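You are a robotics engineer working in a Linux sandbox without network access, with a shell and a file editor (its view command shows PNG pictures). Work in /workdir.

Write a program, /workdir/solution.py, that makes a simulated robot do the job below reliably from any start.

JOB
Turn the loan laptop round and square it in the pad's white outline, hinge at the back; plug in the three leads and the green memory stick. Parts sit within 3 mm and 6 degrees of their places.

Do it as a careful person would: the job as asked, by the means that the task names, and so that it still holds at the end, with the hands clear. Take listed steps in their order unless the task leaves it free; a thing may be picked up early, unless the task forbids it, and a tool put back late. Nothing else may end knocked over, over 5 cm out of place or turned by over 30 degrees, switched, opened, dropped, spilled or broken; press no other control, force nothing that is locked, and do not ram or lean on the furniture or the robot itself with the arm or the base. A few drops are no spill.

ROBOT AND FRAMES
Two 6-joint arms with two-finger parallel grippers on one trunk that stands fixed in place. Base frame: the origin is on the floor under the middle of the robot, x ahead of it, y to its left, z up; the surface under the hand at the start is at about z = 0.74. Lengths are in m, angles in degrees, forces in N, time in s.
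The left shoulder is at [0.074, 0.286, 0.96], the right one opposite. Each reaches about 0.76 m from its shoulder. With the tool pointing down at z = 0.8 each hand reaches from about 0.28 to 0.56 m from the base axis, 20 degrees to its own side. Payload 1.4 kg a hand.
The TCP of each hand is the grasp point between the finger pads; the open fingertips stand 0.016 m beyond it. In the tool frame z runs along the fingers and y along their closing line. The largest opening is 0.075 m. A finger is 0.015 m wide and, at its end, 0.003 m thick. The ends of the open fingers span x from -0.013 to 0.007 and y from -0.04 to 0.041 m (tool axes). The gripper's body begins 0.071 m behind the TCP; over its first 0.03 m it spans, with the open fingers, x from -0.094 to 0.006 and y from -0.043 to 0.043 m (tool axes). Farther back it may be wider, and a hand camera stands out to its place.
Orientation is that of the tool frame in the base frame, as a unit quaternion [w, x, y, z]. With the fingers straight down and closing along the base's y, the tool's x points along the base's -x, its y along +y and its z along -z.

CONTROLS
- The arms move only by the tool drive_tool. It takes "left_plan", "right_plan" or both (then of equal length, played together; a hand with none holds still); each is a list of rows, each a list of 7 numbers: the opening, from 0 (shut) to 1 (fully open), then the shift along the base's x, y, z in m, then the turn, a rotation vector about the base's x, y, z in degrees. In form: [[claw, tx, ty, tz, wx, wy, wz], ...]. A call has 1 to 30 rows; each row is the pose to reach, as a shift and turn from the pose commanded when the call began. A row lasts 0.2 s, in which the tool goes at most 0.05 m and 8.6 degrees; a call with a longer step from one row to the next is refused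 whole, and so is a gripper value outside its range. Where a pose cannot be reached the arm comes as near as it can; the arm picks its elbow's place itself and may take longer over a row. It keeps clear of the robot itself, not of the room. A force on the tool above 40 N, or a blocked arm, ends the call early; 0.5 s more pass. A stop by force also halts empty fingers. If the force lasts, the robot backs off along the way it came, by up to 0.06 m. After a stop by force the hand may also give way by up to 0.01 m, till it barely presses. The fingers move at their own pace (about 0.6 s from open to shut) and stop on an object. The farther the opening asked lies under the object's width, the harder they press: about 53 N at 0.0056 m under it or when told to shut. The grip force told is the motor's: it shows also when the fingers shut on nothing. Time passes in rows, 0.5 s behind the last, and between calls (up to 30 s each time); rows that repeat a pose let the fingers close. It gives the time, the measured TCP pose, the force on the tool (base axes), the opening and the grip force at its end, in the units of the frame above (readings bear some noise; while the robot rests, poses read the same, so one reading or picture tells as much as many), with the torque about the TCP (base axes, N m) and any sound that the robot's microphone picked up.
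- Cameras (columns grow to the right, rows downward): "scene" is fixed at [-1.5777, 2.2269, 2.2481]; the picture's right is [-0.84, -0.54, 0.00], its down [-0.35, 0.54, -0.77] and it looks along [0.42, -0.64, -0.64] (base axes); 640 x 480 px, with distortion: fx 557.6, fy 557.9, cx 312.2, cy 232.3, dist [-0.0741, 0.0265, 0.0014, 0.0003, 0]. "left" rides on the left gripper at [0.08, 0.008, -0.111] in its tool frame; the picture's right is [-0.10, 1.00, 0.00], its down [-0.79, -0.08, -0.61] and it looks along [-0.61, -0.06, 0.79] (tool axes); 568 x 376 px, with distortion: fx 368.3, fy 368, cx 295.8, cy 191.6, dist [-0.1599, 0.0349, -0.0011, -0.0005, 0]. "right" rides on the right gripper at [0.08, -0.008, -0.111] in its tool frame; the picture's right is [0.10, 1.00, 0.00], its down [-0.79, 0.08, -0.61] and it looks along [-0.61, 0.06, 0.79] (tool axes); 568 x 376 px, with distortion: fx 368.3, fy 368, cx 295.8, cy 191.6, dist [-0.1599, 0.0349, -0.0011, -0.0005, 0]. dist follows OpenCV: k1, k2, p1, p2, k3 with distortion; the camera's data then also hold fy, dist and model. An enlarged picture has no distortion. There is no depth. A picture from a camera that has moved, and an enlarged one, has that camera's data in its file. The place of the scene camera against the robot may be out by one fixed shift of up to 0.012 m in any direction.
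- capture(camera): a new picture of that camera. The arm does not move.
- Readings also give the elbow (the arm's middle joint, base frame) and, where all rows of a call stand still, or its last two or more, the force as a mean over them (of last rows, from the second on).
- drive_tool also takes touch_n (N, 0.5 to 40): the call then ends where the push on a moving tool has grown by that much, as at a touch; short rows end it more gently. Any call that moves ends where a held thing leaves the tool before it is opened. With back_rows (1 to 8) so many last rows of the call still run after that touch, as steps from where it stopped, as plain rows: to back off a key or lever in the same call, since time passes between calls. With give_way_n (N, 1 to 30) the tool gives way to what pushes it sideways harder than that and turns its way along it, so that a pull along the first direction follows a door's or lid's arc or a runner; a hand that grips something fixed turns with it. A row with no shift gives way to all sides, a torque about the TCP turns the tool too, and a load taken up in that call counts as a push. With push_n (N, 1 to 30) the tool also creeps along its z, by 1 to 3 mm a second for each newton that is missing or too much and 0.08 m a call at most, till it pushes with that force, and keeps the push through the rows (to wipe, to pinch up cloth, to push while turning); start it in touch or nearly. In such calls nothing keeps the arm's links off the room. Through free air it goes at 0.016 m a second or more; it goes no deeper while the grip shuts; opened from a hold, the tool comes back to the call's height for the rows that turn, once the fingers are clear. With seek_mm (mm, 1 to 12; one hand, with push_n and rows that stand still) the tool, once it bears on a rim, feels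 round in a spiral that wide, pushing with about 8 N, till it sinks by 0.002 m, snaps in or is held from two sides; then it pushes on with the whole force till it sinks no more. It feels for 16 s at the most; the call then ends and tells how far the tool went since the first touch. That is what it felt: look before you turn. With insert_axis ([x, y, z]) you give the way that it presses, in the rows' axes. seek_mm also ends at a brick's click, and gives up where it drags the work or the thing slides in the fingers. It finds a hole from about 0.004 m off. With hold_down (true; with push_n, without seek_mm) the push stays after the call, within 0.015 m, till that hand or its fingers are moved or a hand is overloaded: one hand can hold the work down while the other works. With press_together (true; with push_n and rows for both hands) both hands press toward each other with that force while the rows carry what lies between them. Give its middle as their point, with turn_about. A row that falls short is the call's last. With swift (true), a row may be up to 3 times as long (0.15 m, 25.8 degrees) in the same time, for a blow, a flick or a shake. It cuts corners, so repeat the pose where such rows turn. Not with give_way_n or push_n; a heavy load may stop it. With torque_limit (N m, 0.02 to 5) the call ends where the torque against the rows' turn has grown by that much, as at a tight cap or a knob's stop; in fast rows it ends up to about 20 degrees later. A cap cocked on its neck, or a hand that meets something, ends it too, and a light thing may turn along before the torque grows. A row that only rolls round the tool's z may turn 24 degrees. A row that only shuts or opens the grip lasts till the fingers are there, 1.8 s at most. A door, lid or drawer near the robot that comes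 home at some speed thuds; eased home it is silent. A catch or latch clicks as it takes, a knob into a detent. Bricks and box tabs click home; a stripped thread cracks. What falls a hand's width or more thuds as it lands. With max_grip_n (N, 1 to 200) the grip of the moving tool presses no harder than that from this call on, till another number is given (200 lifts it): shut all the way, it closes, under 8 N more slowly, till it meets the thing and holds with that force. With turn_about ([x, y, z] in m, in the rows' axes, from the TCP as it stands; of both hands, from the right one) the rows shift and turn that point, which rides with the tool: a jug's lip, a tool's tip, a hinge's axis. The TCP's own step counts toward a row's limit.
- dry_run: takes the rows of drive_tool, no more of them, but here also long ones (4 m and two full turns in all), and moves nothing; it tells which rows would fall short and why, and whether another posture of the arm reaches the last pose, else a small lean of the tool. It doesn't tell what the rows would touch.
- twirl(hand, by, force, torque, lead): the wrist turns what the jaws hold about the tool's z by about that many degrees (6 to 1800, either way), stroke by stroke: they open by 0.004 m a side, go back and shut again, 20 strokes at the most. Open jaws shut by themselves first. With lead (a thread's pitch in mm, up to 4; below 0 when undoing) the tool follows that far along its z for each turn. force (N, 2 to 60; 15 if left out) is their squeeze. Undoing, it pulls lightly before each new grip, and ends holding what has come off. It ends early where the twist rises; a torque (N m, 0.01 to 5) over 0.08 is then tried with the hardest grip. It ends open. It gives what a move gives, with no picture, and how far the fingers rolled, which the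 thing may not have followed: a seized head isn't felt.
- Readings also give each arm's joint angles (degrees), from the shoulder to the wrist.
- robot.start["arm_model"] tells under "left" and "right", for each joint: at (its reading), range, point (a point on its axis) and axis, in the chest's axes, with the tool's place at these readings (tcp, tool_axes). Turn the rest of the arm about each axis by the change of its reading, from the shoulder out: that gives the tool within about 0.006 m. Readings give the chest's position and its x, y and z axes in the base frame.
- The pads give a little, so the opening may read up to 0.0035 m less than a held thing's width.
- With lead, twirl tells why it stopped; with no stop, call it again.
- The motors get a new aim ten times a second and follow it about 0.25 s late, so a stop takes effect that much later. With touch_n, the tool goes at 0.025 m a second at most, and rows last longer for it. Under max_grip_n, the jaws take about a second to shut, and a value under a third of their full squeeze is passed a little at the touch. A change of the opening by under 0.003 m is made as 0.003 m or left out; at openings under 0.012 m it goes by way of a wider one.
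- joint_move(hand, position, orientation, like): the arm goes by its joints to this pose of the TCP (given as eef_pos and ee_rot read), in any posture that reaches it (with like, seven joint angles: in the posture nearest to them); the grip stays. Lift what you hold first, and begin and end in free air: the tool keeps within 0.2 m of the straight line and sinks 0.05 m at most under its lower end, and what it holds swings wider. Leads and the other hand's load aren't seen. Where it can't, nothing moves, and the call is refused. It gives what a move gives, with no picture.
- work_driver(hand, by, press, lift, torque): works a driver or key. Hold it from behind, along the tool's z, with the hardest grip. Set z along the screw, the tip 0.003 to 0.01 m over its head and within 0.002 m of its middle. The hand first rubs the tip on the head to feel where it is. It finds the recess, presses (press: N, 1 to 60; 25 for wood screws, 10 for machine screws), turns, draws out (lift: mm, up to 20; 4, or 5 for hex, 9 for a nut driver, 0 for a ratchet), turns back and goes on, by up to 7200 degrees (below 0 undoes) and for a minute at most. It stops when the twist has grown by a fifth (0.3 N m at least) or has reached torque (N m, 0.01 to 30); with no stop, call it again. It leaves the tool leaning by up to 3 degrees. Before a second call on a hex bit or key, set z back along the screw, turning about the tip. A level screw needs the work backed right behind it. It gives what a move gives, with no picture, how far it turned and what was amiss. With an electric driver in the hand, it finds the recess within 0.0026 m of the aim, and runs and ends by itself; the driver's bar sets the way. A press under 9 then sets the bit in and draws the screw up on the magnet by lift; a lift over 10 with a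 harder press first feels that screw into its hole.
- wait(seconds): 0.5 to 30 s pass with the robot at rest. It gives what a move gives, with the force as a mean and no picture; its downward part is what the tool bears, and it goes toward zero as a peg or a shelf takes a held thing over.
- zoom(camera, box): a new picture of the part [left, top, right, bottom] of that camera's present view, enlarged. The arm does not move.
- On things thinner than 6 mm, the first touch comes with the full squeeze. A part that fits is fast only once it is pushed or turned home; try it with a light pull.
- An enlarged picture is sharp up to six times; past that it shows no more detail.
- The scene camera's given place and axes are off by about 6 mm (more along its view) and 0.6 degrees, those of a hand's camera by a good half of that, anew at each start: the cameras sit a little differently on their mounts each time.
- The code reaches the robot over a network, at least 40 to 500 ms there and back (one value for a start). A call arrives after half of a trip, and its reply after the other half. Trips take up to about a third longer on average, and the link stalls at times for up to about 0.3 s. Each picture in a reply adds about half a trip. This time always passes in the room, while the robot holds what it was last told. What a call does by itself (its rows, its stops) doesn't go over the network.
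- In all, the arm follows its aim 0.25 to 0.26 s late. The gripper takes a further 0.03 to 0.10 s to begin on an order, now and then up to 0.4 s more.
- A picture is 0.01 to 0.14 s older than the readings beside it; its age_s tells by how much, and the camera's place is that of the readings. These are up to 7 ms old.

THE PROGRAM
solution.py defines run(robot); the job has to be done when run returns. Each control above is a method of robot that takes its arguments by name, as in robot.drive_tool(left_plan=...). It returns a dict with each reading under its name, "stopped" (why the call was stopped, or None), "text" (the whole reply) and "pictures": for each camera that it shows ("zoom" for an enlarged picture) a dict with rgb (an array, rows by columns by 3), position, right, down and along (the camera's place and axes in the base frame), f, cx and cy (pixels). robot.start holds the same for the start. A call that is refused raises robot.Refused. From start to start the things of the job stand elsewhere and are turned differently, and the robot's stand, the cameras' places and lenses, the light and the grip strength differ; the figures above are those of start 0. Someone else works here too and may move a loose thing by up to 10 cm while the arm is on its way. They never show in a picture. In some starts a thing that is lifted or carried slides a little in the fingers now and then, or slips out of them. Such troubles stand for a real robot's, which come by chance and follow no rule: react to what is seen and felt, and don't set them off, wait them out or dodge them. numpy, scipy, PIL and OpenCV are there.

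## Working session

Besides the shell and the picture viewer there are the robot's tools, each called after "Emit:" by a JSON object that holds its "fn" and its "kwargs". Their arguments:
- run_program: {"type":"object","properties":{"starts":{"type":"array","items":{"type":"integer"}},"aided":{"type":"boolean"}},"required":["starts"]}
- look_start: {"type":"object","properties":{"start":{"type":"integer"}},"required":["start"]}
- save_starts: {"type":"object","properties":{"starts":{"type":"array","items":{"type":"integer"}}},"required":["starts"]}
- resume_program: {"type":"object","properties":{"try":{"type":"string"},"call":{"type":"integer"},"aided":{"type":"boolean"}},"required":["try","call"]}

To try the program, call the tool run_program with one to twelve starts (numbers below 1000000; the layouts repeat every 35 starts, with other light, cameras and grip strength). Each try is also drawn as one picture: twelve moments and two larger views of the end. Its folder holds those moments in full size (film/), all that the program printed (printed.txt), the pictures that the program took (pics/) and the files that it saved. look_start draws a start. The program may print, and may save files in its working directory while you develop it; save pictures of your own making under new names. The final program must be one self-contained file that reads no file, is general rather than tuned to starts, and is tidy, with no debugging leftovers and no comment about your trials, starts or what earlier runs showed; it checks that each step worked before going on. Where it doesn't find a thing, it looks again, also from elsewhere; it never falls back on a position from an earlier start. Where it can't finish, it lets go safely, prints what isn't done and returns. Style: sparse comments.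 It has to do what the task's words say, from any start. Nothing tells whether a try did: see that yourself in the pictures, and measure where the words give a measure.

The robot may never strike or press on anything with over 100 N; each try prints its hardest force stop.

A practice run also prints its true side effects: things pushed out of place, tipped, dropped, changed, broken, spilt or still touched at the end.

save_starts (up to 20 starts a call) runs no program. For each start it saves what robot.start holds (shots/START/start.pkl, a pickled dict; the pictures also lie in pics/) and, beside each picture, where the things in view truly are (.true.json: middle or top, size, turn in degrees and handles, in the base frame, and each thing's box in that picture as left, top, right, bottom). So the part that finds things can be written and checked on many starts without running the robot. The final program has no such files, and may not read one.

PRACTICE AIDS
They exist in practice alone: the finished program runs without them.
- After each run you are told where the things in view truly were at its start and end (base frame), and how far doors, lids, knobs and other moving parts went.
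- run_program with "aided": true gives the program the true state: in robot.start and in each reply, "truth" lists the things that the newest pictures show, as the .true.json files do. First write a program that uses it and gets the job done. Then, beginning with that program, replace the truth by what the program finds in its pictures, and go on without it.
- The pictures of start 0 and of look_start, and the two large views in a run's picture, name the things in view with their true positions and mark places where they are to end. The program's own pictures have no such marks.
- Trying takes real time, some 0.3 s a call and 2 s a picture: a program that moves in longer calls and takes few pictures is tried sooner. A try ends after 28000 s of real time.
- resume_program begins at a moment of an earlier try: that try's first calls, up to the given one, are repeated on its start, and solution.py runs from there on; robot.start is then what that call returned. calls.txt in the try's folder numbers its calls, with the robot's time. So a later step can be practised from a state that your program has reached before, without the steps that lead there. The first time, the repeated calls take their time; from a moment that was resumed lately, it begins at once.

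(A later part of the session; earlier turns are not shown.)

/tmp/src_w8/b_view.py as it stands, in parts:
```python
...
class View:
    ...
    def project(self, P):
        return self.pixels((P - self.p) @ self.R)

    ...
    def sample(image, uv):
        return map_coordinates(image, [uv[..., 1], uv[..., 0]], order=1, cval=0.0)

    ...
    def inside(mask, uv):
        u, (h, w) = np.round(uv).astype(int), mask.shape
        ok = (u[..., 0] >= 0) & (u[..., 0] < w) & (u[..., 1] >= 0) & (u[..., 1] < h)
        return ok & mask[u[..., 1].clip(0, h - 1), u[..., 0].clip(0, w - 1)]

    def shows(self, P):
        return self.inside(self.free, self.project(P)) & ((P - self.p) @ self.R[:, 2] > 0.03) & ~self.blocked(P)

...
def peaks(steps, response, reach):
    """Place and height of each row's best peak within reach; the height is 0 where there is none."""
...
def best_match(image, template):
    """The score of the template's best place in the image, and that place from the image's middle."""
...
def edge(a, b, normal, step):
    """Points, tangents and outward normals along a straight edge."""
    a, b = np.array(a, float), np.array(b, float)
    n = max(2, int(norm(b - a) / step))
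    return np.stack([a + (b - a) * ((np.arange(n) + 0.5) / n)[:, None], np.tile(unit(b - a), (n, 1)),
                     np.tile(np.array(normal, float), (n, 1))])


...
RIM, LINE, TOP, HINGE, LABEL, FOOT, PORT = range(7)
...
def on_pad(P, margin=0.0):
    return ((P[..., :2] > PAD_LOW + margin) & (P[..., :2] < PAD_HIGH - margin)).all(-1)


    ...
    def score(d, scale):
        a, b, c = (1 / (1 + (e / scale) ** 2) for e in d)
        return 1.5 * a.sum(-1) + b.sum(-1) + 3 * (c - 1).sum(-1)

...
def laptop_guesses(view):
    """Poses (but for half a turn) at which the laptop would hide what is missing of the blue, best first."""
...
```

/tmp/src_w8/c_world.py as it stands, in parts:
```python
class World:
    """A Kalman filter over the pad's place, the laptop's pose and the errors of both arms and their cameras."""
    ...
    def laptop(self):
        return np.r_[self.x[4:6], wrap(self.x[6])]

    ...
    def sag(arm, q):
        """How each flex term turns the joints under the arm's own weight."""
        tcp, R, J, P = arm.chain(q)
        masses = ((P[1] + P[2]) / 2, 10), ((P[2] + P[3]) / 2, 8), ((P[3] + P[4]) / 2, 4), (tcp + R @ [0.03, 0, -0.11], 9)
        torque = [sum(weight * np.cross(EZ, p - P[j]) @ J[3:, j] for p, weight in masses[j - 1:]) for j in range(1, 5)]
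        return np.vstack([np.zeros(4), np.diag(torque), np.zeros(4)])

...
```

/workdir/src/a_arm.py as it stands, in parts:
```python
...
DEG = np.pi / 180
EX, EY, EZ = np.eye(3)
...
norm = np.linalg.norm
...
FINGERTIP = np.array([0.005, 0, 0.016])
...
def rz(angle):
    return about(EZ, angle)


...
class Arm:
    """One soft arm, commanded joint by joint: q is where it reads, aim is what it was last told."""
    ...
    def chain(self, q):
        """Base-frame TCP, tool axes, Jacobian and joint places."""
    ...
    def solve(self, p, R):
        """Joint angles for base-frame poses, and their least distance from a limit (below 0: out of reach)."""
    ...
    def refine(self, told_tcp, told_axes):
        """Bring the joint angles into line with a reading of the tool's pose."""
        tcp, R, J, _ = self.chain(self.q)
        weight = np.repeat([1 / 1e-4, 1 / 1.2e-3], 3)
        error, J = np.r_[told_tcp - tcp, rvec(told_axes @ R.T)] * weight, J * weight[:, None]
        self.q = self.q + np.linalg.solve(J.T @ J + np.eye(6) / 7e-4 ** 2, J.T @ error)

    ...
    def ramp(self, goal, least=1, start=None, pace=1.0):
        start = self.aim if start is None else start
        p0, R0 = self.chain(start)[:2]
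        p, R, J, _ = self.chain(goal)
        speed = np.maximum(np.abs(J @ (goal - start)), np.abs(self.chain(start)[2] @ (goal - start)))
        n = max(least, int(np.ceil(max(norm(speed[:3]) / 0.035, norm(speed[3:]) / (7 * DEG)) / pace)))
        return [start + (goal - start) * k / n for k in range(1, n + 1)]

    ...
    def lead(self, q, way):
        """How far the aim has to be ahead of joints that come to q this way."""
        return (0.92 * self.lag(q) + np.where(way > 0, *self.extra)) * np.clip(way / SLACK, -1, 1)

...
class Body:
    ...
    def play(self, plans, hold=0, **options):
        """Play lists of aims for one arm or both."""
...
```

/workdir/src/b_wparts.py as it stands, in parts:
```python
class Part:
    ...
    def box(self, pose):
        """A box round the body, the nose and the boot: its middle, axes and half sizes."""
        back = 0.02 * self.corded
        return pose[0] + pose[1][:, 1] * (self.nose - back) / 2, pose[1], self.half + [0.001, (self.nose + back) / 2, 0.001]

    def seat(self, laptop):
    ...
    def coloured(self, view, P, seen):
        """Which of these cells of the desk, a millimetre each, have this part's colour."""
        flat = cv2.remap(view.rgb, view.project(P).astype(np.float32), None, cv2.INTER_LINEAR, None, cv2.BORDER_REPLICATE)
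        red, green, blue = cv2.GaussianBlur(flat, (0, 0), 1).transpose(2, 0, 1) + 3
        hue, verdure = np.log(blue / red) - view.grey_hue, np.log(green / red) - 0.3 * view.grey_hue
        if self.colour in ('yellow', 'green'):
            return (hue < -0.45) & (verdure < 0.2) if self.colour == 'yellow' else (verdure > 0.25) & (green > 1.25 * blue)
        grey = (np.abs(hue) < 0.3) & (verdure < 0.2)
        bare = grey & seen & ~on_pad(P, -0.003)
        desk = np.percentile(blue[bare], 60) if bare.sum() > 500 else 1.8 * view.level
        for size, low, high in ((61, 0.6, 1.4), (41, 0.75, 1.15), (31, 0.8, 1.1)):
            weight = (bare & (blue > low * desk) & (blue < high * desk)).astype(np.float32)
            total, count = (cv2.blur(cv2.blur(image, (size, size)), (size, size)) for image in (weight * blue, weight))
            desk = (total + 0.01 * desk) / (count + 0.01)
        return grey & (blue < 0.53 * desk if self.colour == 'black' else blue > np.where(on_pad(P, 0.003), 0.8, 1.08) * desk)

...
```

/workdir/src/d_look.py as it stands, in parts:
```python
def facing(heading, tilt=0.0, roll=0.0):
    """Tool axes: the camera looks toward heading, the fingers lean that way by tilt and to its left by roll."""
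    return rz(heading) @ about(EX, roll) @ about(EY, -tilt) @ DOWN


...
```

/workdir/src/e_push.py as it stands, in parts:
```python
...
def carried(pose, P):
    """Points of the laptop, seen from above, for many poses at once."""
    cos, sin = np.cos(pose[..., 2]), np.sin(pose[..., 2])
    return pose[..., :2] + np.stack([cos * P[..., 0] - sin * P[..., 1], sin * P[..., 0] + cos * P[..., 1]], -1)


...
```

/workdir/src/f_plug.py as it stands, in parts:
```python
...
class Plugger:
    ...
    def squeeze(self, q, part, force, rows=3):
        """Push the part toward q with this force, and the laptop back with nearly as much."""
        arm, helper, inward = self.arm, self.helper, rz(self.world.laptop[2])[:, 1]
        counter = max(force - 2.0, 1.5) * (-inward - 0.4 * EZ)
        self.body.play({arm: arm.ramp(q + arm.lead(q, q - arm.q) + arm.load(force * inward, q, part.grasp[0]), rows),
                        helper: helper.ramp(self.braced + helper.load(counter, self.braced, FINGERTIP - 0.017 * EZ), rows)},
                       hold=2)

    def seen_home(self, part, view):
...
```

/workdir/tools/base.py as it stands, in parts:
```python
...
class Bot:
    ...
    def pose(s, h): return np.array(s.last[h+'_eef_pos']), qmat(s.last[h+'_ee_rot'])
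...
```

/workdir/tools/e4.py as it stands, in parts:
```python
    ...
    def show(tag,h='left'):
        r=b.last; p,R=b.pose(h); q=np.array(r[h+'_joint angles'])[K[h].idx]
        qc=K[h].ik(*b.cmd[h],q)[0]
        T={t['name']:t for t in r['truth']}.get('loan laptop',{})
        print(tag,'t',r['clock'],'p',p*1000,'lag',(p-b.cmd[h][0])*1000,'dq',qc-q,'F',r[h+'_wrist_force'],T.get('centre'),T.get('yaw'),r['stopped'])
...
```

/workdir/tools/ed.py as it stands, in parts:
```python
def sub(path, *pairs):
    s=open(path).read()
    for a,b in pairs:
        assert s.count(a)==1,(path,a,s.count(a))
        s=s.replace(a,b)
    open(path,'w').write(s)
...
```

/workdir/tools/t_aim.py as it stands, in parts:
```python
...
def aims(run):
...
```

```bash
cd /workdir && rm -rf /tmp/src_w9 && cp -r src /tmp/src_w9 && awk 'length>120 {print FILENAME":"FNR": "length": "$0}' src/[a-x]_*.py src/z_main.py; cat tools/ed.py; cat /tmp/u.py; grep -n "pace" src/*.py
```

```text
src/a_arm.py:133: 125:         self.refine(reply[self.hand + '_eef_pos'], Rotation.from_quat(np.roll(reply[self.hand + '_ee_rot'], -1)).as_matrix())
src/b_view.py:170: 127:     place = [k - (len(line) - 1) / 2 + (line[k + 1] - line[k - 1]) / max(4 * line[k] - 2 * line[k - 1] - 2 * line[k + 1], 1e-6)
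src/b_view.py:194: 122:     return np.hstack([edge((x0, y0 + m, 0), (x0, y1 - m, 0), -EX, step), edge((x1, y0 + m, 0), (x1, y1 - m, 0), EX, step),
src/b_view.py:195: 123:                       edge((x0 + m, y0, 0), (x1 - m, y0, 0), -EY, step), edge((x0 + m, y1, 0), (x1 - m, y1, 0), EY, step)])
src/b_view.py:266: 125:     """Pair the edges with the picture, and tell which ought to show. Groups: the pad's across x and y, then the laptop's."""
src/b_view.py:283: 121:         due = (kind != FOOT) & (view.sample(view.soft[..., 2], view.project(W) + 6 * normal) > max(0.6 * view.level, 22))
src/b_wparts.py:26: 124:         return pose[0] + pose[1][:, 1] * (self.nose - back) / 2, pose[1], self.half + [0.001, (self.nose + back) / 2, 0.001]
src/b_wparts.py:72: 124:             offset, strength = peaks(steps, -2.5 * blur * gaussian_filter1d(profile, blur, order=1, mode='nearest'), pixels)
src/b_wparts.py:90: 122:         flat = cv2.remap(view.rgb, view.project(P).astype(np.float32), None, cv2.INTER_LINEAR, None, cv2.BORDER_REPLICATE)
src/b_wparts.py:94: 123:             return (hue < -0.45) & (verdure < 0.2) if self.colour == 'yellow' else (verdure > 0.25) & (green > 1.25 * blue)
src/b_wparts.py:102: 125:         return grey & (blue < 0.53 * desk if self.colour == 'black' else blue > np.where(on_pad(P, 0.003), 0.8, 1.08) * desk)
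src/b_wparts.py:118: 130:         """How much the body stands out on its worst side (0 if more sides are hidden than may be), and how much its boot does."""
src/b_wparts.py:132: 128:         return np.nan_to_num([body - np.sort(around)[-1 - min(may_hide, np.isnan(around).sum())], boot[0] - np.fmax(*boot[1:])])
src/b_wparts.py:144: 122:             if share > 0.35 and body > 3 * self.least and view.inside(mask, (spine - P[0, 0])[:, :2] * 1000).mean() > 0.6:
src/b_wparts.py:161: 134:             grid = lambda n: np.meshgrid(*(np.arange(round(a / cell) - n, round(b / cell) + n + 1) * cell for a, b in zip(low, high)))
src/b_wparts.py:168: 123:             clear = view.shows(on_face(u + du, v + dv)[::len(u) - 1, ::len(u[0]) - 1] - 0.0005 * rz(laptop[2])[:, 1]).all()
src/c_world.py:29: 121:         masses = ((P[1] + P[2]) / 2, 10), ((P[2] + P[3]) / 2, 8), ((P[3] + P[4]) / 2, 4), (tcp + R @ [0.03, 0, -0.11], 9)
src/c_world.py:126: 130:                 marks = [np.append(column, [row], 0) for column, row in zip(marks, (part.port, pixel, axis, True, True, PORT, 4))]
src/c_world.py:144: 143:         sound = x @ prior @ x < 70 and (hits + (10 if hits[4] else 4) > 0.6 * due).all() and hits.sum() > (0.6 if hits[4] else 0.7) * due.sum()
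src/c_world.py:153: 121:         """Take in a picture. Its 'placed' tells whether the pad was made out, its 'sound' whether the laptop was too."""
src/c_world.py:190: 123:         """Look for the laptop anywhere on the pad; once it has been found, it is known roughly which way round it lies."""
src/c_world.py:195: 125:             poses = [pose + [0, 0, turn] for pose in laptop_guesses(view) for turn in (0, np.pi)] if view.p[2] > 0.18 else []
src/d_look.py:138: 125:             body.go(body.right, body.right.solve(p, facing(np.arctan2(corner[1] + 0.06 - p[1], corner[0] + 0.12 - p[0])))[0])
src/e_push.py:8: 124:     return pose + np.stack([cos * twist[..., 0] - sin * twist[..., 1], sin * twist[..., 0] + cos * twist[..., 1], turn], -1)
src/e_push.py:52: 121:         """How much pushing is left; too near the trunk the fingers have no room, and the laptop has to be walked out."""
src/e_push.py:59: 128:         plugged = np.any([part.home & (norm((self.contact - part.port)[:, :2], axis=1) < 0.02) for part in self.world.parts], 0)
src/e_push.py:61: 126:             lengths = np.minimum(self.remaining(poses), 0.13)[:, None, None] * np.array([0.15, 0.3, 0.45, 0.6, 0.8, 1.0, 1.2])
src/e_push.py:64: 123:             tips = carried(start, (self.contact + self.STAND_OFF * self.out)[:, None]), carried(end, self.contact[:, None])
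src/e_push.py:99: 126:         To clear the trunk, the hand can turn straight ahead (by a share) and lean away from it (by at least so many degrees).
src/e_push.py:121: 126:                 down, up = ([along(s, *place)[0] for place in way] for s, way in ((0, self.APPROACH), (length, self.RETREAT)))
src/e_push.py:152: 128:         aims = [q + arm.load(self.effort * force, q) + arm.lead(q, ahead - q) for (q, force), (ahead, _) in zip(path, path[1:])]
src/e_push.py:175: 122:             strength += pace if step < 0.1 * left else pace / 3 if step < 0.3 * left else -0.2 if step > 0.8 * left else 0
src/f_plug.py:29: 127:         return pose[0] + rz(yaw) @ spot - part.half[2] * EZ, facing(yaw + np.pi / 2 * (not self.by_ends), self.tilt, self.roll)
src/f_plug.py:32: 121:         """The turn about its own axis (only a round plug may have one) at which the part goes in, and the ease of it."""
src/f_plug.py:356: 124:                         helper: helper.ramp(self.braced + helper.load(counter, self.braced, FINGERTIP - 0.017 * EZ), rows)},
src/f_plug.py:369: 122:         """Look from above whether these parts are in their ports; one that is twice seen not to be has to go in again."""
def sub(path, *pairs):
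    s=open(path).read()
    for a,b in pairs:
        assert s.count(a)==1,(path,a,s.count(a))
        s=s.replace(a,b)
    open(path,'w').write(s)
def between(path,a,b,new):
    s=open(path).read(); i=s.index(a); j=s.index(b,i) if b else len(s); open(path,'w').write(s[:i]+new+s[j:])
import ast,re,collections
src=open('/workdir/solution.py').read(); t=ast.parse(src)
words=collections.Counter(re.findall(r'[A-Za-z_]\w*',src))
for n in ast.walk(t):
    if isinstance(n,(ast.FunctionDef,ast.ClassDef)) and words[n.name]<2: print('unused def',n.name)
    if isinstance(n,ast.FunctionDef):
        st={x.id for x in ast.walk(n) if isinstance(x,ast.Name) and isinstance(x.ctx,ast.Store)}|{a.arg for a in n.args.args}
        ld={x.id for x in ast.walk(n) if isinstance(x,ast.Name) and isinstance(x.ctx,ast.Load)}
        if st-ld-{'_','self'}: print(n.name,st-ld-{'_','self'})
st={x.attr for x in ast.walk(t) if isinstance(x,ast.Attribute) and isinstance(x.ctx,ast.Store)}|{x.id for x in ast.walk(t) if isinstance(x,ast.Name) and x.id.isupper() and len(x.id)>1}
ld={x.attr for x in ast.walk(t) if isinstance(x,ast.Attribute) and isinstance(x.ctx,ast.Load)}|{x.id for x in ast.walk(t) if isinstance(x,ast.Name) and isinstance(x.ctx,ast.Load)}
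print(st-ld)
src/a_arm.py:155:    def ramp(self, goal, least=1, start=None, pace=1.0):
src/a_arm.py:160:        n = max(least, int(np.ceil(max(norm(speed[:3]) / 0.035, norm(speed[3:]) / (7 * DEG)) / pace)))
src/a_arm.py:237:    def go(self, arm, *path, hold=2, pace=1.0):
src/a_arm.py:240:            aims += arm.ramp(q, start=aims[-1], pace=pace)
src/a_arm.py:242:        self.play({arm: aims[1:] + arm.ramp(last, start=aims[-1], pace=pace)}, hold)
src/b_view.py:116:        for P in np.linspace(a, b, 12):
src/b_view.py:236:    a = np.linspace(0, np.pi / 2, 8)
src/b_view.py:302:        return np.column_stack([x, y])[np.linspace(0, len(x) - 1, min(count, len(x))).astype(int)]
src/b_wparts.py:44:            P += [a] * bend + list(np.linspace(a, b, run))
src/b_wparts.py:45:            N += list(unit(np.linspace(before, normal, bend + 2)[1:-1])) + [normal] * run
src/b_wparts.py:49:        boot = np.outer(-self.half[1] - np.linspace(0.001, 0.016, 6), EY) - camera
src/b_wparts.py:125:        line = lambda x, y0, y1, z=0.0: np.linspace([x, y0, z], [x, y1, z], 7)
src/b_wparts.py:143:            spine = view.behind(pose[0] + np.linspace([0, -0.01, 0.004], [0, 0.01, 0.004], 9) @ pose[1].T, self.half[2])
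src/e_push.py:32:        for axis, sign, share, slant in itertools.product((0, 1), (-1, 1), np.linspace(-1, 1, 9), (0, -0.2, 0.2)):
src/e_push.py:123:                           for q, force in map(along, np.linspace(0, length + 0.005, 4)) for share in (0.6, 1.3)]
src/e_push.py:151:        path = [along(s) for s in np.r_[np.linspace(0, length, 3 + int(length / 0.01)), length + 0.008]]
src/e_push.py:174:            pace = 0.2 if left > 0.004 else 0.12
src/e_push.py:175:            strength += pace if step < 0.1 * left else pace / 3 if step < 0.3 * left else -0.2 if step > 0.8 * left else 0
src/f_plug.py:293:        grid = np.stack(np.meshgrid(*[np.linspace(-0.005, 0.005, 41)] * 2), -1)
```

```bash
cd /workdir && cat > /tmp/e1.py <<'EOF'
from ed import *
sub('src/a_arm.py',
("""        self.refine(reply[self.hand + '_eef_pos'], Rotation.from_quat(np.roll(reply[self.hand + '_ee_rot'], -1)).as_matrix())
""","""        axes = Rotation.from_quat(np.roll(reply[self.hand + '_ee_rot'], -1)).as_matrix()
        self.refine(reply[self.hand + '_eef_pos'], axes)
"""),
("""    def ramp(self, goal, least=1, start=None, pace=1.0):
        start = self.aim if start is None else start
        p0, R0 = self.chain(start)[:2]
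        p, R, J, _ = self.chain(goal)
        speed = np.maximum(np.abs(J @ (goal - start)), np.abs(self.chain(start)[2] @ (goal - start)))
        n = max(least, int(np.ceil(max(norm(speed[:3]) / 0.035, norm(speed[3:]) / (7 * DEG)) / pace)))
""","""    def ramp(self, goal, least=1, start=None):
        start = self.aim if start is None else start
        speed = np.maximum(*(np.abs(self.chain(q)[2] @ (goal - start)) for q in (goal, start)))
        n = max(least, int(np.ceil(max(norm(speed[:3]) / 0.035, norm(speed[3:]) / (7 * DEG)))))
"""),
("def go(self, arm, *path, hold=2, pace=1.0):","def go(self, arm, *path, hold=2):"),
("arm.ramp(q, start=aims[-1], pace=pace)","arm.ramp(q, start=aims[-1])"),
("arm.ramp(last, start=aims[-1], pace=pace)","arm.ramp(last, start=aims[-1])"),
)
sub('src/b_view.py',
("""    place = [k - (len(line) - 1) / 2 + (line[k + 1] - line[k - 1]) / max(4 * line[k] - 2 * line[k - 1] - 2 * line[k + 1], 1e-6)
             for k, line in ((i, score[j]), (j, score[:, i]))]
    return score[j, i], np.array(place)
""","""    a, b, c = np.array([score[j, i - 1:i + 2], score[j - 1:j + 2, i]], float).T
    middle = (np.array(score.shape[::-1]) - 1) / 2
    return score[j, i], [i, j] - middle + 0.5 * (c - a) / np.maximum(2 * b - a - c, 1e-6)
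"""),
("""    return np.hstack([edge((x0, y0 + m, 0), (x0, y1 - m, 0), -EX, step), edge((x1, y0 + m, 0), (x1, y1 - m, 0), EX, step),
                      edge((x0 + m, y0, 0), (x1 - m, y0, 0), -EY, step), edge((x0 + m, y1, 0), (x1 - m, y1, 0), EY, step)])
""","""    return np.hstack([edge((x, y0 + m, 0), (x, y1 - m, 0), out, step) for x, out in ((x0, -EX), (x1, EX))] +
                     [edge((x0 + m, y, 0), (x1 - m, y, 0), out, step) for y, out in ((y0, -EY), (y1, EY))])
"""),
('''    """Pair the edges with the picture, and tell which ought to show. Groups: the pad's across x and y, then the laptop's."""
''','''    """Pair the edges with the picture, and tell which ought to show.

    The groups are the pad's edges across x and across y, then the laptop's.
    """
'''),
("""        due = (kind != FOOT) & (view.sample(view.soft[..., 2], view.project(W) + 6 * normal) > max(0.6 * view.level, 22))
""","""        light = view.sample(view.soft[..., 2], view.project(W) + 6 * normal)
        due = (kind != FOOT) & (light > max(0.6 * view.level, 22))
"""),
)
sub('src/b_wparts.py',
("""        back = 0.02 * self.corded
        return pose[0] + pose[1][:, 1] * (self.nose - back) / 2, pose[1], self.half + [0.001, (self.nose + back) / 2, 0.001]
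""","""        (p, R), back = pose, 0.02 * self.corded
        return p + R[:, 1] * (self.nose - back) / 2, R, self.half + [0.001, (self.nose + back) / 2, 0.001]
"""),
("""            offset, strength = peaks(steps, -2.5 * blur * gaussian_filter1d(profile, blur, order=1, mode='nearest'), pixels)
""","""            response = -2.5 * blur * gaussian_filter1d(profile, blur, order=1, mode='nearest')
            offset, strength = peaks(steps, response, pixels)
"""),
("""        flat = cv2.remap(view.rgb, view.project(P).astype(np.float32), None, cv2.INTER_LINEAR, None, cv2.BORDER_REPLICATE)
""","""        uv = view.project(P).astype(np.float32)
        flat = cv2.remap(view.rgb, uv, None, cv2.INTER_LINEAR, None, cv2.BORDER_REPLICATE)
"""),
("""        if self.colour in ('yellow', 'green'):
            return (hue < -0.45) & (verdure < 0.2) if self.colour == 'yellow' else (verdure > 0.25) & (green > 1.25 * blue)
""","""        if self.colour == 'yellow':
            return (hue < -0.45) & (verdure < 0.2)
        if self.colour == 'green':
            return (verdure > 0.25) & (green > 1.25 * blue)
"""),
("""        return grey & (blue < 0.53 * desk if self.colour == 'black' else blue > np.where(on_pad(P, 0.003), 0.8, 1.08) * desk)
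""","""        if self.colour == 'black':
            return grey & (blue < 0.53 * desk)
        return grey & (blue > np.where(on_pad(P, 0.003), 0.8, 1.08) * desk)
"""),
('''        """How much the body stands out on its worst side (0 if more sides are hidden than may be), and how much its boot does."""
''','''        """How much the body stands out on its worst side (0 if too many are hidden), and how much its boot does."""
'''),
("""        return np.nan_to_num([body - np.sort(around)[-1 - min(may_hide, np.isnan(around).sum())], boot[0] - np.fmax(*boot[1:])])
""","""        worst = np.sort(around)[-1 - min(may_hide, np.isnan(around).sum())]
        return np.nan_to_num([body - worst, boot[0] - np.fmax(*boot[1:])])
"""),
("""            if share > 0.35 and body > 3 * self.least and view.inside(mask, (spine - P[0, 0])[:, :2] * 1000).mean() > 0.6:
""","""            in_colour = view.inside(mask, (spine - P[0, 0])[:, :2] * 1000).mean()
            if share > 0.35 and body > 3 * self.least and in_colour > 0.6:
"""),
("""            grid = lambda n: np.meshgrid(*(np.arange(round(a / cell) - n, round(b / cell) + n + 1) * cell for a, b in zip(low, high)))
""","""            grid = lambda n: np.meshgrid(*(np.arange(round(a / cell) - n, round(b / cell) + n + 1) * cell
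                                           for a, b in zip(low, high)))
"""),
("""            clear = view.shows(on_face(u + du, v + dv)[::len(u) - 1, ::len(u[0]) - 1] - 0.0005 * rz(laptop[2])[:, 1]).all()
""","""            corners = on_face(u + du, v + dv)[::len(u) - 1, ::len(u[0]) - 1]
            clear = view.shows(corners - 0.0005 * rz(laptop[2])[:, 1]).all()
"""),
)
sub('src/c_world.py',
("""        masses = ((P[1] + P[2]) / 2, 10), ((P[2] + P[3]) / 2, 8), ((P[3] + P[4]) / 2, 4), (tcp + R @ [0.03, 0, -0.11], 9)
""","""        masses = [*zip((P[1:4] + P[2:5]) / 2, (10, 8, 4)), (tcp + R @ [0.03, 0, -0.11], 9)]
"""),
("""                marks = [np.append(column, [row], 0) for column, row in zip(marks, (part.port, pixel, axis, True, True, PORT, 4))]
""","""                mark = part.port, pixel, axis, True, True, PORT, 4
                marks = [np.append(column, [entry], 0) for column, entry in zip(marks, mark)]
"""),
("""        sound = x @ prior @ x < 70 and (hits + (10 if hits[4] else 4) > 0.6 * due).all() and hits.sum() > (0.6 if hits[4] else 0.7) * due.sum()
""","""        spare, share = (10, 0.6) if hits[4] else (4, 0.7)
        sound = x @ prior @ x < 70 and (hits + spare > 0.6 * due).all() and hits.sum() > share * due.sum()
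"""),
('''"""Take in a picture. Its 'placed' tells whether the pad was made out, its 'sound' whether the laptop was too."""''',
 '''"""Take in a picture. Its 'placed' tells whether the pad was made out, 'sound' whether the laptop was too."""'''),
('''"""Look for the laptop anywhere on the pad; once it has been found, it is known roughly which way round it lies."""''',
 '''"""Look for the laptop anywhere on the pad; once found, it is known roughly which way round it lies."""'''),
("""            poses = [pose + [0, 0, turn] for pose in laptop_guesses(view) for turn in (0, np.pi)] if view.p[2] > 0.18 else []
""","""            guesses = laptop_guesses(view) if view.p[2] > 0.18 else []
            poses = [pose + [0, 0, turn] for pose in guesses for turn in (0, np.pi)]
"""),
)
sub('src/d_look.py',
("""            body.go(body.right, body.right.solve(p, facing(np.arctan2(corner[1] + 0.06 - p[1], corner[0] + 0.12 - p[0])))[0])
""","""            heading = np.arctan2(corner[1] + 0.06 - p[1], corner[0] + 0.12 - p[0])
            body.go(body.right, body.right.solve(p, facing(heading))[0])
"""))
sub('src/e_push.py',
("""    return pose + np.stack([cos * twist[..., 0] - sin * twist[..., 1], sin * twist[..., 0] + cos * twist[..., 1], turn], -1)
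""","""    x, y = twist[..., 0], twist[..., 1]
    return pose + np.stack([cos * x - sin * y, sin * x + cos * y, turn], -1)
"""),
('''"""How much pushing is left; too near the trunk the fingers have no room, and the laptop has to be walked out."""''',
 '''"""How much pushing is left; near the trunk the fingers have no room, and the laptop has to be walked out."""'''),
("""        plugged = np.any([part.home & (norm((self.contact - part.port)[:, :2], axis=1) < 0.02) for part in self.world.parts], 0)
""","""        plugged = np.any([part.home & (norm((self.contact - part.port)[:, :2], axis=1) < 0.02)
                          for part in self.world.parts], 0)
"""),
("""[:, None, None] * np.array([0.15, 0.3, 0.45, 0.6, 0.8, 1.0, 1.2])
""","""[:, None, None] * [0.15, 0.3, 0.45, 0.6, 0.8, 1.0, 1.2]
"""),
("""            tips = carried(start, (self.contact + self.STAND_OFF * self.out)[:, None]), carried(end, self.contact[:, None])
""","""            tips = (carried(start, (self.contact + self.STAND_OFF * self.out)[:, None]),
                    carried(end, self.contact[:, None]))
"""),
("""        To clear the trunk, the hand can turn straight ahead (by a share) and lean away from it (by at least so many degrees).
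""","""        To clear the trunk, the hand can turn straight ahead (turn: a share) and lean away (lean: degrees at least).
"""),
("""                down, up = ([along(s, *place)[0] for place in way] for s, way in ((0, self.APPROACH), (length, self.RETREAT)))
""","""                down = [along(0, *place)[0] for place in self.APPROACH]
                up = [along(length, *place)[0] for place in self.RETREAT]
"""),
("""        aims = [q + arm.load(self.effort * force, q) + arm.lead(q, ahead - q) for (q, force), (ahead, _) in zip(path, path[1:])]
""","""        aims = [q + arm.load(self.effort * force, q) + arm.lead(q, ahead - q)
                for (q, force), (ahead, _) in zip(path, path[1:])]
"""),
("""            pace = 0.2 if left > 0.004 else 0.12
            strength += pace if step < 0.1 * left else pace / 3 if step < 0.3 * left else -0.2 if step > 0.8 * left else 0
""","""            pace, share = 0.2 if left > 0.004 else 0.12, step / left
            strength += pace if share < 0.1 else pace / 3 if share < 0.3 else -0.2 if share > 0.8 else 0
"""),
)
sub('src/f_plug.py',
("""        return pose[0] + rz(yaw) @ spot - part.half[2] * EZ, facing(yaw + np.pi / 2 * (not self.by_ends), self.tilt, self.roll)
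""","""        heading = yaw if self.by_ends else yaw + np.pi / 2
        return pose[0] + rz(yaw) @ spot - part.half[2] * EZ, facing(heading, self.tilt, self.roll)
"""),
('''"""The turn about its own axis (only a round plug may have one) at which the part goes in, and the ease of it."""''',
 '''"""The turn about its own axis (only a round plug may have one) at which the part goes in, and how easily."""'''),
("""        self.body.play({arm: arm.ramp(q + arm.lead(q, q - arm.q) + arm.load(force * inward, q, part.grasp[0]), rows),
                        helper: helper.ramp(self.braced + helper.load(counter, self.braced, FINGERTIP - 0.017 * EZ), rows)},
                       hold=2)
""","""        pushing = q + arm.lead(q, q - arm.q) + arm.load(force * inward, q, part.grasp[0])
        backing = self.braced + helper.load(counter, self.braced, FINGERTIP - 0.017 * EZ)
        self.body.play({arm: arm.ramp(pushing, rows), helper: helper.ramp(backing, rows)}, hold=2)
"""),
('''"""Look from above whether these parts are in their ports; one that is twice seen not to be has to go in again."""''',
 '''"""Look from above whether these parts are in their ports; one that is twice missed has to go in again."""'''),
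)
EOF
./py /tmp/e1.py && cp solution.py /tmp/sol_before_tidy.py && ./build src/z_main.py && python3 /tmp/u.py && awk 'length>120' solution.py; python3 -m pyflakes solution.py 2>/dev/null; cat > /tmp/t.py <<'EOF'
import importlib.util, numpy as np
def load(p,n):
    s=importlib.util.spec_from_file_location(n,p); m=importlib.util.module_from_spec(s); s.loader.exec_module(m); return m
A=load('/tmp/sol_before_tidy.py','a'); B=load('/workdir/solution.py','b')
for k in ('PAD_EDGE','PAD_LINE','LABEL_EDGE'): print(k, np.abs(getattr(A,k)-getattr(B,k)).max())
import cv2
rng=np.random.default_rng(0); d=0
for _ in range(200):
    im=cv2.GaussianBlur(rng.random((60,70)),(0,0),2); t=im[20:35,25:48]+0.002*rng.random((15,23))
    a,b=A.best_match(im,t),B.best_match(im,t); d=max(d,abs(a[0]-b[0]),np.abs(a[1]-b[1]).max())
print(d,a,b)
import pickle,glob,types
f=sorted(glob.glob('/workdir/shots/*/start.pkl'))[0]
r=types.SimpleNamespace(start=pickle.load(open(f,'rb')))
a,b=A.Arm(r,'right'),B.Arm(r,'right')
q=a.q+0.3
print(np.abs(A.World.sag(a,q)-B.World.sag(b,q)).max(), np.abs(np.array(a.ramp(q))-np.array(b.ramp(q))).max())
EOF
python3 /tmp/t.py
```

```text
set()
PAD_EDGE 0.0
PAD_LINE 0.0
LABEL_EDGE 0.0
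4.602984793322662e-08 (np.float32(0.9998926), array([ 1.50859824, -2.47014661])) (np.float32(0.9998926), array([ 1.50859824, -2.47014662]))
0.0 0.0
```

Emit:
{"fn": "run_program", "kwargs": {"starts": [400,401,402,403,404,405,406,407,408,409,410,411]}}

```text
start 400: the program ran to its end; ended at 656 s after 407 calls; force stops 0; side effects: none; picture: runs/047_start400/film.png
truly, at the start (base frame, m): loan laptop middle [0.506, 0.166, 0.751], turned 86.0 degrees; black power plug middle [0.611, -0.268, 0.746], turned 2.0 degrees; yellow network plug middle [0.516, -0.24, 0.746], turned 4.0 degrees; white screen plug middle [0.445, -0.285, 0.745], turned -1.0 degrees; green memory stick middle [0.383, -0.231, 0.745], turned 32.0 degrees; loan laptop lid middle [0.507, 0.166, 0.764], turned to -0.0 degrees (shut 0.0, open 110.0); white screen lead middle [0.592, -0.422, 0.743]
truly, at the end (base frame, m): loan laptop middle [0.471, 0.044, 0.751], turned -90.0 degrees; black power plug middle [0.554, -0.133, 0.752], turned 3.0 degrees; yellow network plug middle [0.502, -0.131, 0.752], turned 1.0 degrees; white screen plug middle [0.45, -0.134, 0.752], turned 0.0 degrees; green memory stick middle [0.398, -0.135, 0.752], turned 0.0 degrees; white screen lead middle [0.586, -0.329, 0.744]
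truly, parts that move: loan laptop lid turns from 0 (shut) to 110 (open) degrees: -0 at the start, -0 to -0 on the way, -0 at the end

start 401: the program ran to its end; ended at 481 s after 355 calls; force stops 0; side effects: none; picture: runs/047_start401/film.png
truly, at the start (base frame, m): loan laptop middle [0.38, 0.125, 0.751], turned 157.0 degrees; black power plug middle [0.519, -0.174, 0.746], turned -7.0 degrees; yellow network plug middle [0.44, -0.224, 0.746], turned -3.0 degrees; white screen plug middle [0.372, -0.25, 0.745], turned 4.0 degrees; green memory stick middle [0.217, -0.219, 0.745], turned 11.0 degrees; loan laptop lid middle [0.38, 0.126, 0.764], turned to -0.0 degrees (shut 0.0, open 110.0); white screen lead middle [0.507, -0.386, 0.743]; yellow network lead middle [0.548, -0.326, 0.743]; black power lead middle [0.585, -0.253, 0.743]; loan desk leaflet middle [0.728, 0.244, 0.873], turned -89.0 degrees
truly, at the end (base frame, m): loan laptop middle [0.37, 0.096, 0.751], turned -90.0 degrees; black power plug middle [0.453, -0.082, 0.752], turned 3.0 degrees; yellow network plug middle [0.401, -0.08, 0.752], turned 1.0 degrees; white screen plug middle [0.348, -0.083, 0.752], turned 0.0 degrees; green memory stick middle [0.296, -0.084, 0.751], turned 0.0 degrees; white screen lead middle [0.486, -0.277, 0.744]; yellow network lead middle [0.529, -0.229, 0.744]; loan laptop lid middle [0.369, 0.096, 0.764], turned to -0.0 degrees (shut 0.0, open 110.0); black power lead middle [0.571, -0.186, 0.745]
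truly, parts that move: loan laptop lid turns from 0 (shut) to 110 (open) degrees: -0 at the start, -0 to -0 on the way, -0 at the end

start 402: the program ran to its end; ended at 469 s after 328 calls; force stops 0; side effects: none; picture: runs/047_start402/film.png
truly, at the start (base frame, m): loan laptop middle [0.445, 0.339, 0.751], turned 71.0 degrees; yellow network plug middle [0.447, -0.109, 0.746], turned 0.0 degrees; white screen plug middle [0.369, -0.129, 0.745], turned 7.0 degrees; green memory stick middle [0.314, -0.15, 0.745], turned -25.0 degrees; loan laptop lid middle [0.446, 0.338, 0.764], turned to -0.0 degrees (shut 0.0, open 110.0); white screen lead middle [0.538, -0.266, 0.743]
truly, at the end (base frame, m): loan laptop middle [0.421, 0.195, 0.751], turned -90.0 degrees; white screen plug middle [0.399, 0.017, 0.752], turned 0.0 degrees; green memory stick middle [0.347, 0.016, 0.752], turned 0.0 degrees; loan laptop lid middle [0.42, 0.195, 0.764], turned to -0.0 degrees (shut 0.0, open 110.0); white screen lead middle [0.538, -0.179, 0.744]
truly, parts that move: loan laptop lid turns from 0 (shut) to 110 (open) degrees: -0 at the start, -0 to -0 on the way, -0 at the end

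start 403: the program ran to its end; ended at 385 s after 308 calls; force stops 0; side effects: none; picture: runs/047_start403/film.png
truly, at the start (base frame, m): loan laptop middle [0.415, 0.28, 0.751], turned -95.0 degrees; black power plug middle [0.493, -0.189, 0.746], turned -2.0 degrees; yellow network plug middle [0.422, -0.13, 0.746], turned 0.0 degrees; white screen plug middle [0.349, -0.139, 0.745], turned 7.0 degrees; loan laptop lid middle [0.414, 0.281, 0.764], turned to -0.0 degrees (shut 0.0, open 110.0); white screen lead middle [0.495, -0.3, 0.743]; yellow network lead middle [0.537, -0.251, 0.743]; black power lead middle [0.586, -0.23, 0.743]
truly, at the end (base frame, m): loan laptop middle [0.37, 0.146, 0.751], turned -90.0 degrees; black power plug middle [0.454, -0.031, 0.752], turned 3.0 degrees; yellow network plug middle [0.401, -0.029, 0.752], turned 1.0 degrees; white screen plug middle [0.349, -0.033, 0.752], turned 0.0 degrees; green memory stick middle [0.297, -0.034, 0.752], turned 0.0 degrees; loan laptop lid middle [0.369, 0.146, 0.764], turned to -0.0 degrees (shut 0.0, open 110.0); white screen lead middle [0.487, -0.229, 0.744]; yellow network lead middle [0.529, -0.18, 0.744]
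truly, parts that move: loan laptop lid turns from 0 (shut) to 110 (open) degrees: -0 at the start, -0 to -0 on the way, -0 at the end

start 404: the program ran to its end; ended at 509 s after 368 calls; force stops 0; side effects: none; picture: runs/047_start404/film.png
truly, at the start (base frame, m): loan laptop middle [0.478, 0.242, 0.751], turned -153.0 degrees; black power plug middle [0.625, -0.232, 0.746], turned 7.0 degrees; yellow network plug middle [0.527, -0.235, 0.746], turned 0.0 degrees; white screen plug middle [0.462, -0.191, 0.745], turned 2.0 degrees; green memory stick middle [0.329, -0.175, 0.745], turned -1.0 degrees; loan laptop lid middle [0.478, 0.243, 0.764], turned to -0.0 degrees (shut 0.0, open 110.0); white screen lead middle [0.597, -0.352, 0.743]
truly, at the end (base frame, m): loan laptop middle [0.47, 0.096, 0.751], turned -90.0 degrees; yellow network plug middle [0.501, -0.079, 0.752], turned 1.0 degrees; white screen plug middle [0.449, -0.083, 0.752], turned 0.0 degrees; green memory stick middle [0.397, -0.084, 0.752], turned 0.0 degrees; white screen lead middle [0.587, -0.278, 0.744]; loan laptop lid middle [0.469, 0.096, 0.764], turned to -0.0 degrees (shut 0.0, open 110.0)
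truly, parts that move: loan laptop lid turns from 0 (shut) to 110 (open) degrees: -0 at the start, -0 to -0 on the way, -0 at the end

start 405: the program ran to its end; ended at 499 s after 323 calls; force stops 0; side effects: none; picture: runs/047_start405/film.png
truly, at the start (base frame, m): loan laptop middle [0.414, 0.198, 0.751], turned 135.0 degrees; black power plug middle [0.567, -0.177, 0.746], turned -7.0 degrees; yellow network plug middle [0.429, -0.158, 0.746], turned -6.0 degrees; white screen plug middle [0.381, -0.197, 0.745], turned 6.0 degrees; green memory stick middle [0.287, -0.197, 0.745], turned 23.0 degrees; white screen lead middle [0.541, -0.327, 0.743]; yellow network lead middle [0.575, -0.253, 0.743]; loan laptop lid middle [0.415, 0.198, 0.764], turned to -0.0 degrees (shut 0.0, open 110.0); black power lead middle [0.642, -0.228, 0.743]
truly, at the end (base frame, m): loan laptop middle [0.419, 0.145, 0.751], turned -89.0 degrees; white screen plug middle [0.399, -0.034, 0.752], turned 1.0 degrees; green memory stick middle [0.347, -0.035, 0.752], turned 1.0 degrees; loan laptop lid middle [0.418, 0.145, 0.764], turned to -0.0 degrees (shut 0.0, open 110.0); white screen lead middle [0.536, -0.229, 0.744]
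truly, parts that move: loan laptop lid turns from 0 (shut) to 110 (open) degrees: -0 at the start, -0 to -0 on the way, -0 at the end

start 406: the program ran to its end; ended at 497 s after 333 calls; force stops 0; side effects: none; picture: runs/047_start406/film.png
truly, at the start (base frame, m): loan laptop middle [0.401, 0.43, 0.751], turned -161.0 degrees; black power plug middle [0.556, -0.078, 0.746], turned 4.0 degrees; yellow network plug middle [0.43, -0.073, 0.746], turned 6.0 degrees; white screen plug middle [0.373, -0.097, 0.745], turned 3.0 degrees; green memory stick middle [0.291, -0.051, 0.745], turned -17.0 degrees; loan laptop lid middle [0.4, 0.431, 0.764], turned to -0.0 degrees (shut 0.0, open 110.0); white screen lead middle [0.539, -0.225, 0.743]; yellow network lead middle [0.579, -0.163, 0.743]
truly, at the end (base frame, m): loan laptop middle [0.419, 0.245, 0.751], turned -89.0 degrees; black power plug middle [0.504, 0.069, 0.752], turned 4.0 degrees; yellow network plug middle [0.452, 0.07, 0.752], turned 1.0 degrees; white screen plug middle [0.399, 0.066, 0.752], turned 1.0 degrees; green memory stick middle [0.347, 0.065, 0.752], turned 1.0 degrees; loan laptop lid middle [0.418, 0.245, 0.764], turned to -0.0 degrees (shut 0.0, open 110.0)
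truly, parts that move: loan laptop lid turns from 0 (shut) to 110 (open) degrees: -0 at the start, -0 to -0 on the way, -0 at the end

start 407: the program ran to its end; ended at 373 s after 286 calls; force stops 0; side effects: none; picture: runs/047_start407/film.png
truly, at the start (base frame, m): loan laptop middle [0.408, 0.212, 0.751], turned -166.0 degrees; black power plug middle [0.456, -0.172, 0.746], turned 2.0 degrees; yellow network plug middle [0.388, -0.192, 0.746], turned -7.0 degrees; white screen plug middle [0.345, -0.129, 0.745], turned 8.0 degrees; green memory stick middle [0.301, -0.22, 0.745], turned -28.0 degrees; loan laptop lid middle [0.408, 0.213, 0.764], turned to -0.0 degrees (shut 0.0, open 110.0); white screen lead middle [0.494, -0.293, 0.743]; yellow network lead middle [0.529, -0.27, 0.743]; black power lead middle [0.572, -0.214, 0.743]
truly, at the end (base frame, m): loan laptop middle [0.369, 0.146, 0.751], turned -90.0 degrees; black power plug middle [0.453, -0.031, 0.752], turned 3.0 degrees; yellow network plug middle [0.4, -0.029, 0.752], turned 0.0 degrees; white screen plug middle [0.349, -0.033, 0.752], turned 0.0 degrees; green memory stick middle [0.297, -0.034, 0.752], turned 0.0 degrees; loan laptop lid middle [0.368, 0.146, 0.764], turned to -0.0 degrees (shut 0.0, open 110.0); white screen lead middle [0.488, -0.229, 0.744]; yellow network lead middle [0.53, -0.181, 0.744]
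truly, parts that move: loan laptop lid turns from 0 (shut) to 110 (open) degrees: -0 at the start, -0 to -0 on the way, -0 at the end

start 408: the program ran to its end; ended at 527 s after 342 calls; force stops 0; side effects: none; picture: runs/047_start408/film.png
truly, at the start (base frame, m): loan laptop middle [0.361, 0.09, 0.751], turned 62.0 degrees; black power plug middle [0.492, -0.237, 0.746], turned -1.0 degrees; yellow network plug middle [0.396, -0.212, 0.746], turned 4.0 degrees; white screen plug middle [0.328, -0.208, 0.745], turned -5.0 degrees; green memory stick middle [0.236, -0.18, 0.745], turned -35.0 degrees; loan laptop lid middle [0.362, 0.089, 0.764], turned to -0.0 degrees (shut 0.0, open 110.0); white screen lead middle [0.485, -0.353, 0.743]; yellow network lead middle [0.534, -0.313, 0.743]; black power lead middle [0.586, -0.279, 0.743]
truly, at the end (base frame, m): loan laptop middle [0.37, 0.094, 0.751], turned -90.0 degrees; black power plug middle [0.453, -0.083, 0.752], turned 3.0 degrees; yellow network plug middle [0.401, -0.081, 0.752], turned 2.0 degrees; white screen plug middle [0.348, -0.084, 0.752], turned 0.0 degrees; green memory stick middle [0.296, -0.085, 0.752], turned 0.0 degrees; white screen lead middle [0.489, -0.281, 0.744]; loan laptop lid middle [0.369, 0.094, 0.764], turned to -0.0 degrees (shut 0.0, open 110.0); yellow network lead middle [0.529, -0.231, 0.744]
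truly, parts that move: loan laptop lid turns from 0 (shut) to 110 (open) degrees: -0 at the start, -0 to -0 on the way, -0 at the end

start 409: the program ran to its end; ended at 487 s after 296 calls; force stops 0; side effects: none; picture: runs/047_start409/film.png
truly, at the start (base frame, m): loan laptop middle [0.418, 0.39, 0.751], turned -53.0 degrees; black power plug middle [0.462, -0.092, 0.746], turned -3.0 degrees; yellow network plug middle [0.419, -0.052, 0.746], turned -4.0 degrees; white screen plug middle [0.335, -0.035, 0.745], turned 8.0 degrees; green memory stick middle [0.246, -0.066, 0.745], turned -3.0 degrees; loan laptop lid middle [0.417, 0.389, 0.764], turned to -0.0 degrees (shut 0.0, open 110.0); white screen lead middle [0.492, -0.195, 0.743]; yellow network lead middle [0.538, -0.161, 0.743]; loan desk leaflet middle [0.732, 0.357, 0.873], turned -91.0 degrees
truly, at the end (base frame, m): loan laptop middle [0.369, 0.245, 0.751], turned -90.0 degrees; black power plug middle [0.452, 0.068, 0.752], turned 2.0 degrees; yellow network plug middle [0.4, 0.07, 0.752], turned 2.0 degrees; white screen plug middle [0.347, 0.066, 0.752], turned 0.0 degrees; green memory stick middle [0.295, 0.065, 0.751], turned 0.0 degrees; loan laptop lid middle [0.368, 0.245, 0.764], turned to -0.0 degrees (shut 0.0, open 110.0); white screen lead middle [0.489, -0.13, 0.744]
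truly, parts that move: loan laptop lid turns from 0 (shut) to 110 (open) degrees: -0 at the start, -0 to -0 on the way, -0 at the end

start 410: the program ran to its end; ended at 483 s after 360 calls; force stops 0; side effects: none; picture: runs/047_start410/film.png
truly, at the start (base frame, m): loan laptop middle [0.553, 0.108, 0.751], turned -174.0 degrees; black power plug middle [0.606, -0.157, 0.746], turned 0.0 degrees; yellow network plug middle [0.569, -0.157, 0.746], turned 5.0 degrees; white screen plug middle [0.501, -0.176, 0.745], turned 4.0 degrees; green memory stick middle [0.411, -0.185, 0.745], turned -16.0 degrees; loan laptop lid middle [0.553, 0.109, 0.764], turned to -0.0 degrees (shut 0.0, open 110.0)
truly, at the end (base frame, m): loan laptop middle [0.52, 0.145, 0.751], turned -90.0 degrees; black power plug middle [0.603, -0.031, 0.752], turned 2.0 degrees; yellow network plug middle [0.551, -0.03, 0.752], turned 1.0 degrees; white screen plug middle [0.499, -0.033, 0.752], turned 0.0 degrees; green memory stick middle [0.447, -0.034, 0.752], turned 0.0 degrees; loan laptop lid middle [0.519, 0.145, 0.764], turned to -0.0 degrees (shut 0.0, open 110.0)
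truly, parts that move: loan laptop lid turns from 0 (shut) to 110 (open) degrees: -0 at the start, -0 to -0 on the way, -0 at the end

start 411: the program ran to its end; ended at 650 s after 405 calls; force stops 0; side effects: none; picture: runs/047_start411/film.png
truly, at the start (base frame, m): loan laptop middle [0.321, 0.319, 0.751], turned -38.0 degrees; black power plug middle [0.415, -0.174, 0.746], turned 5.0 degrees; yellow network plug middle [0.337, -0.189, 0.746], turned -5.0 degrees; white screen plug middle [0.282, -0.135, 0.745], turned -8.0 degrees; white screen lead middle [0.433, -0.29, 0.743]; yellow network lead middle [0.479, -0.27, 0.743]; black power lead middle [0.526, -0.218, 0.743]; loan laptop lid middle [0.32, 0.319, 0.764], turned to -0.0 degrees (shut 0.0, open 110.0); loan desk leaflet middle [0.678, 0.288, 0.873], turned -91.0 degrees
truly, at the end (base frame, m): loan laptop middle [0.32, 0.144, 0.751], turned -90.0 degrees; black power plug middle [0.403, -0.033, 0.752], turned 3.0 degrees; yellow network plug middle [0.35, -0.031, 0.752], turned 0.0 degrees; white screen plug middle [0.298, -0.034, 0.751], turned 0.0 degrees; green memory stick middle [0.246, -0.035, 0.752], turned 0.0 degrees; white screen lead middle [0.439, -0.231, 0.743]; loan laptop lid middle [0.319, 0.144, 0.764], turned to -0.0 degrees (shut 0.0, open 110.0); yellow network lead middle [0.479, -0.181, 0.744]; black power lead middle [0.521, -0.135, 0.745]
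truly, parts that move: loan laptop lid turns from 0 (shut) to 110 (open) degrees: -0 at the start, -0 to -0 on the way, -0 at the end
```

```bash
cd /workdir && for d in runs/047_*; do echo "$d: $(cat $d/printed.txt | tr '\n' '|')"; done; cat tools/ends.py; python3 tools/ends.py 047 0 6 && cp /tmp/v.png /tmp/v1.png && python3 tools/ends.py 047 6 12 && cp /tmp/v.png /tmp/v2.png
```

```text
runs/047_start400: 
runs/047_start401: 
runs/047_start402: 
runs/047_start403: 
runs/047_start404: 
runs/047_start405: 
runs/047_start406: 
runs/047_start407: 
runs/047_start408: 
runs/047_start409: 
runs/047_start410: 
runs/047_start411: 
import sys,glob,cv2,numpy as np,os
rows=[]
for d in sorted(glob.glob(f'/workdir/runs/{sys.argv[1]}*'))[int(sys.argv[2]):int(sys.argv[3])]:
    fs=sorted(glob.glob(d+'/pics/*.png'),key=lambda f:int(os.path.basename(f).split('_')[0]))
    zs=[f for f in fs if 'zoom' in f][-5:]
    ims=[cv2.resize(cv2.imread(f)[::-1,::-1],(284,188),interpolation=cv2.INTER_AREA) for f in zs]
    r=np.hstack(ims); r=(255*(r/255.)**0.65).astype(np.uint8); cv2.putText(r,d.split('start')[-1],(3,20),0,0.7,(0,255,255),2); rows.append(r)
cv2.imwrite('/tmp/v.png',np.vstack(rows))
```

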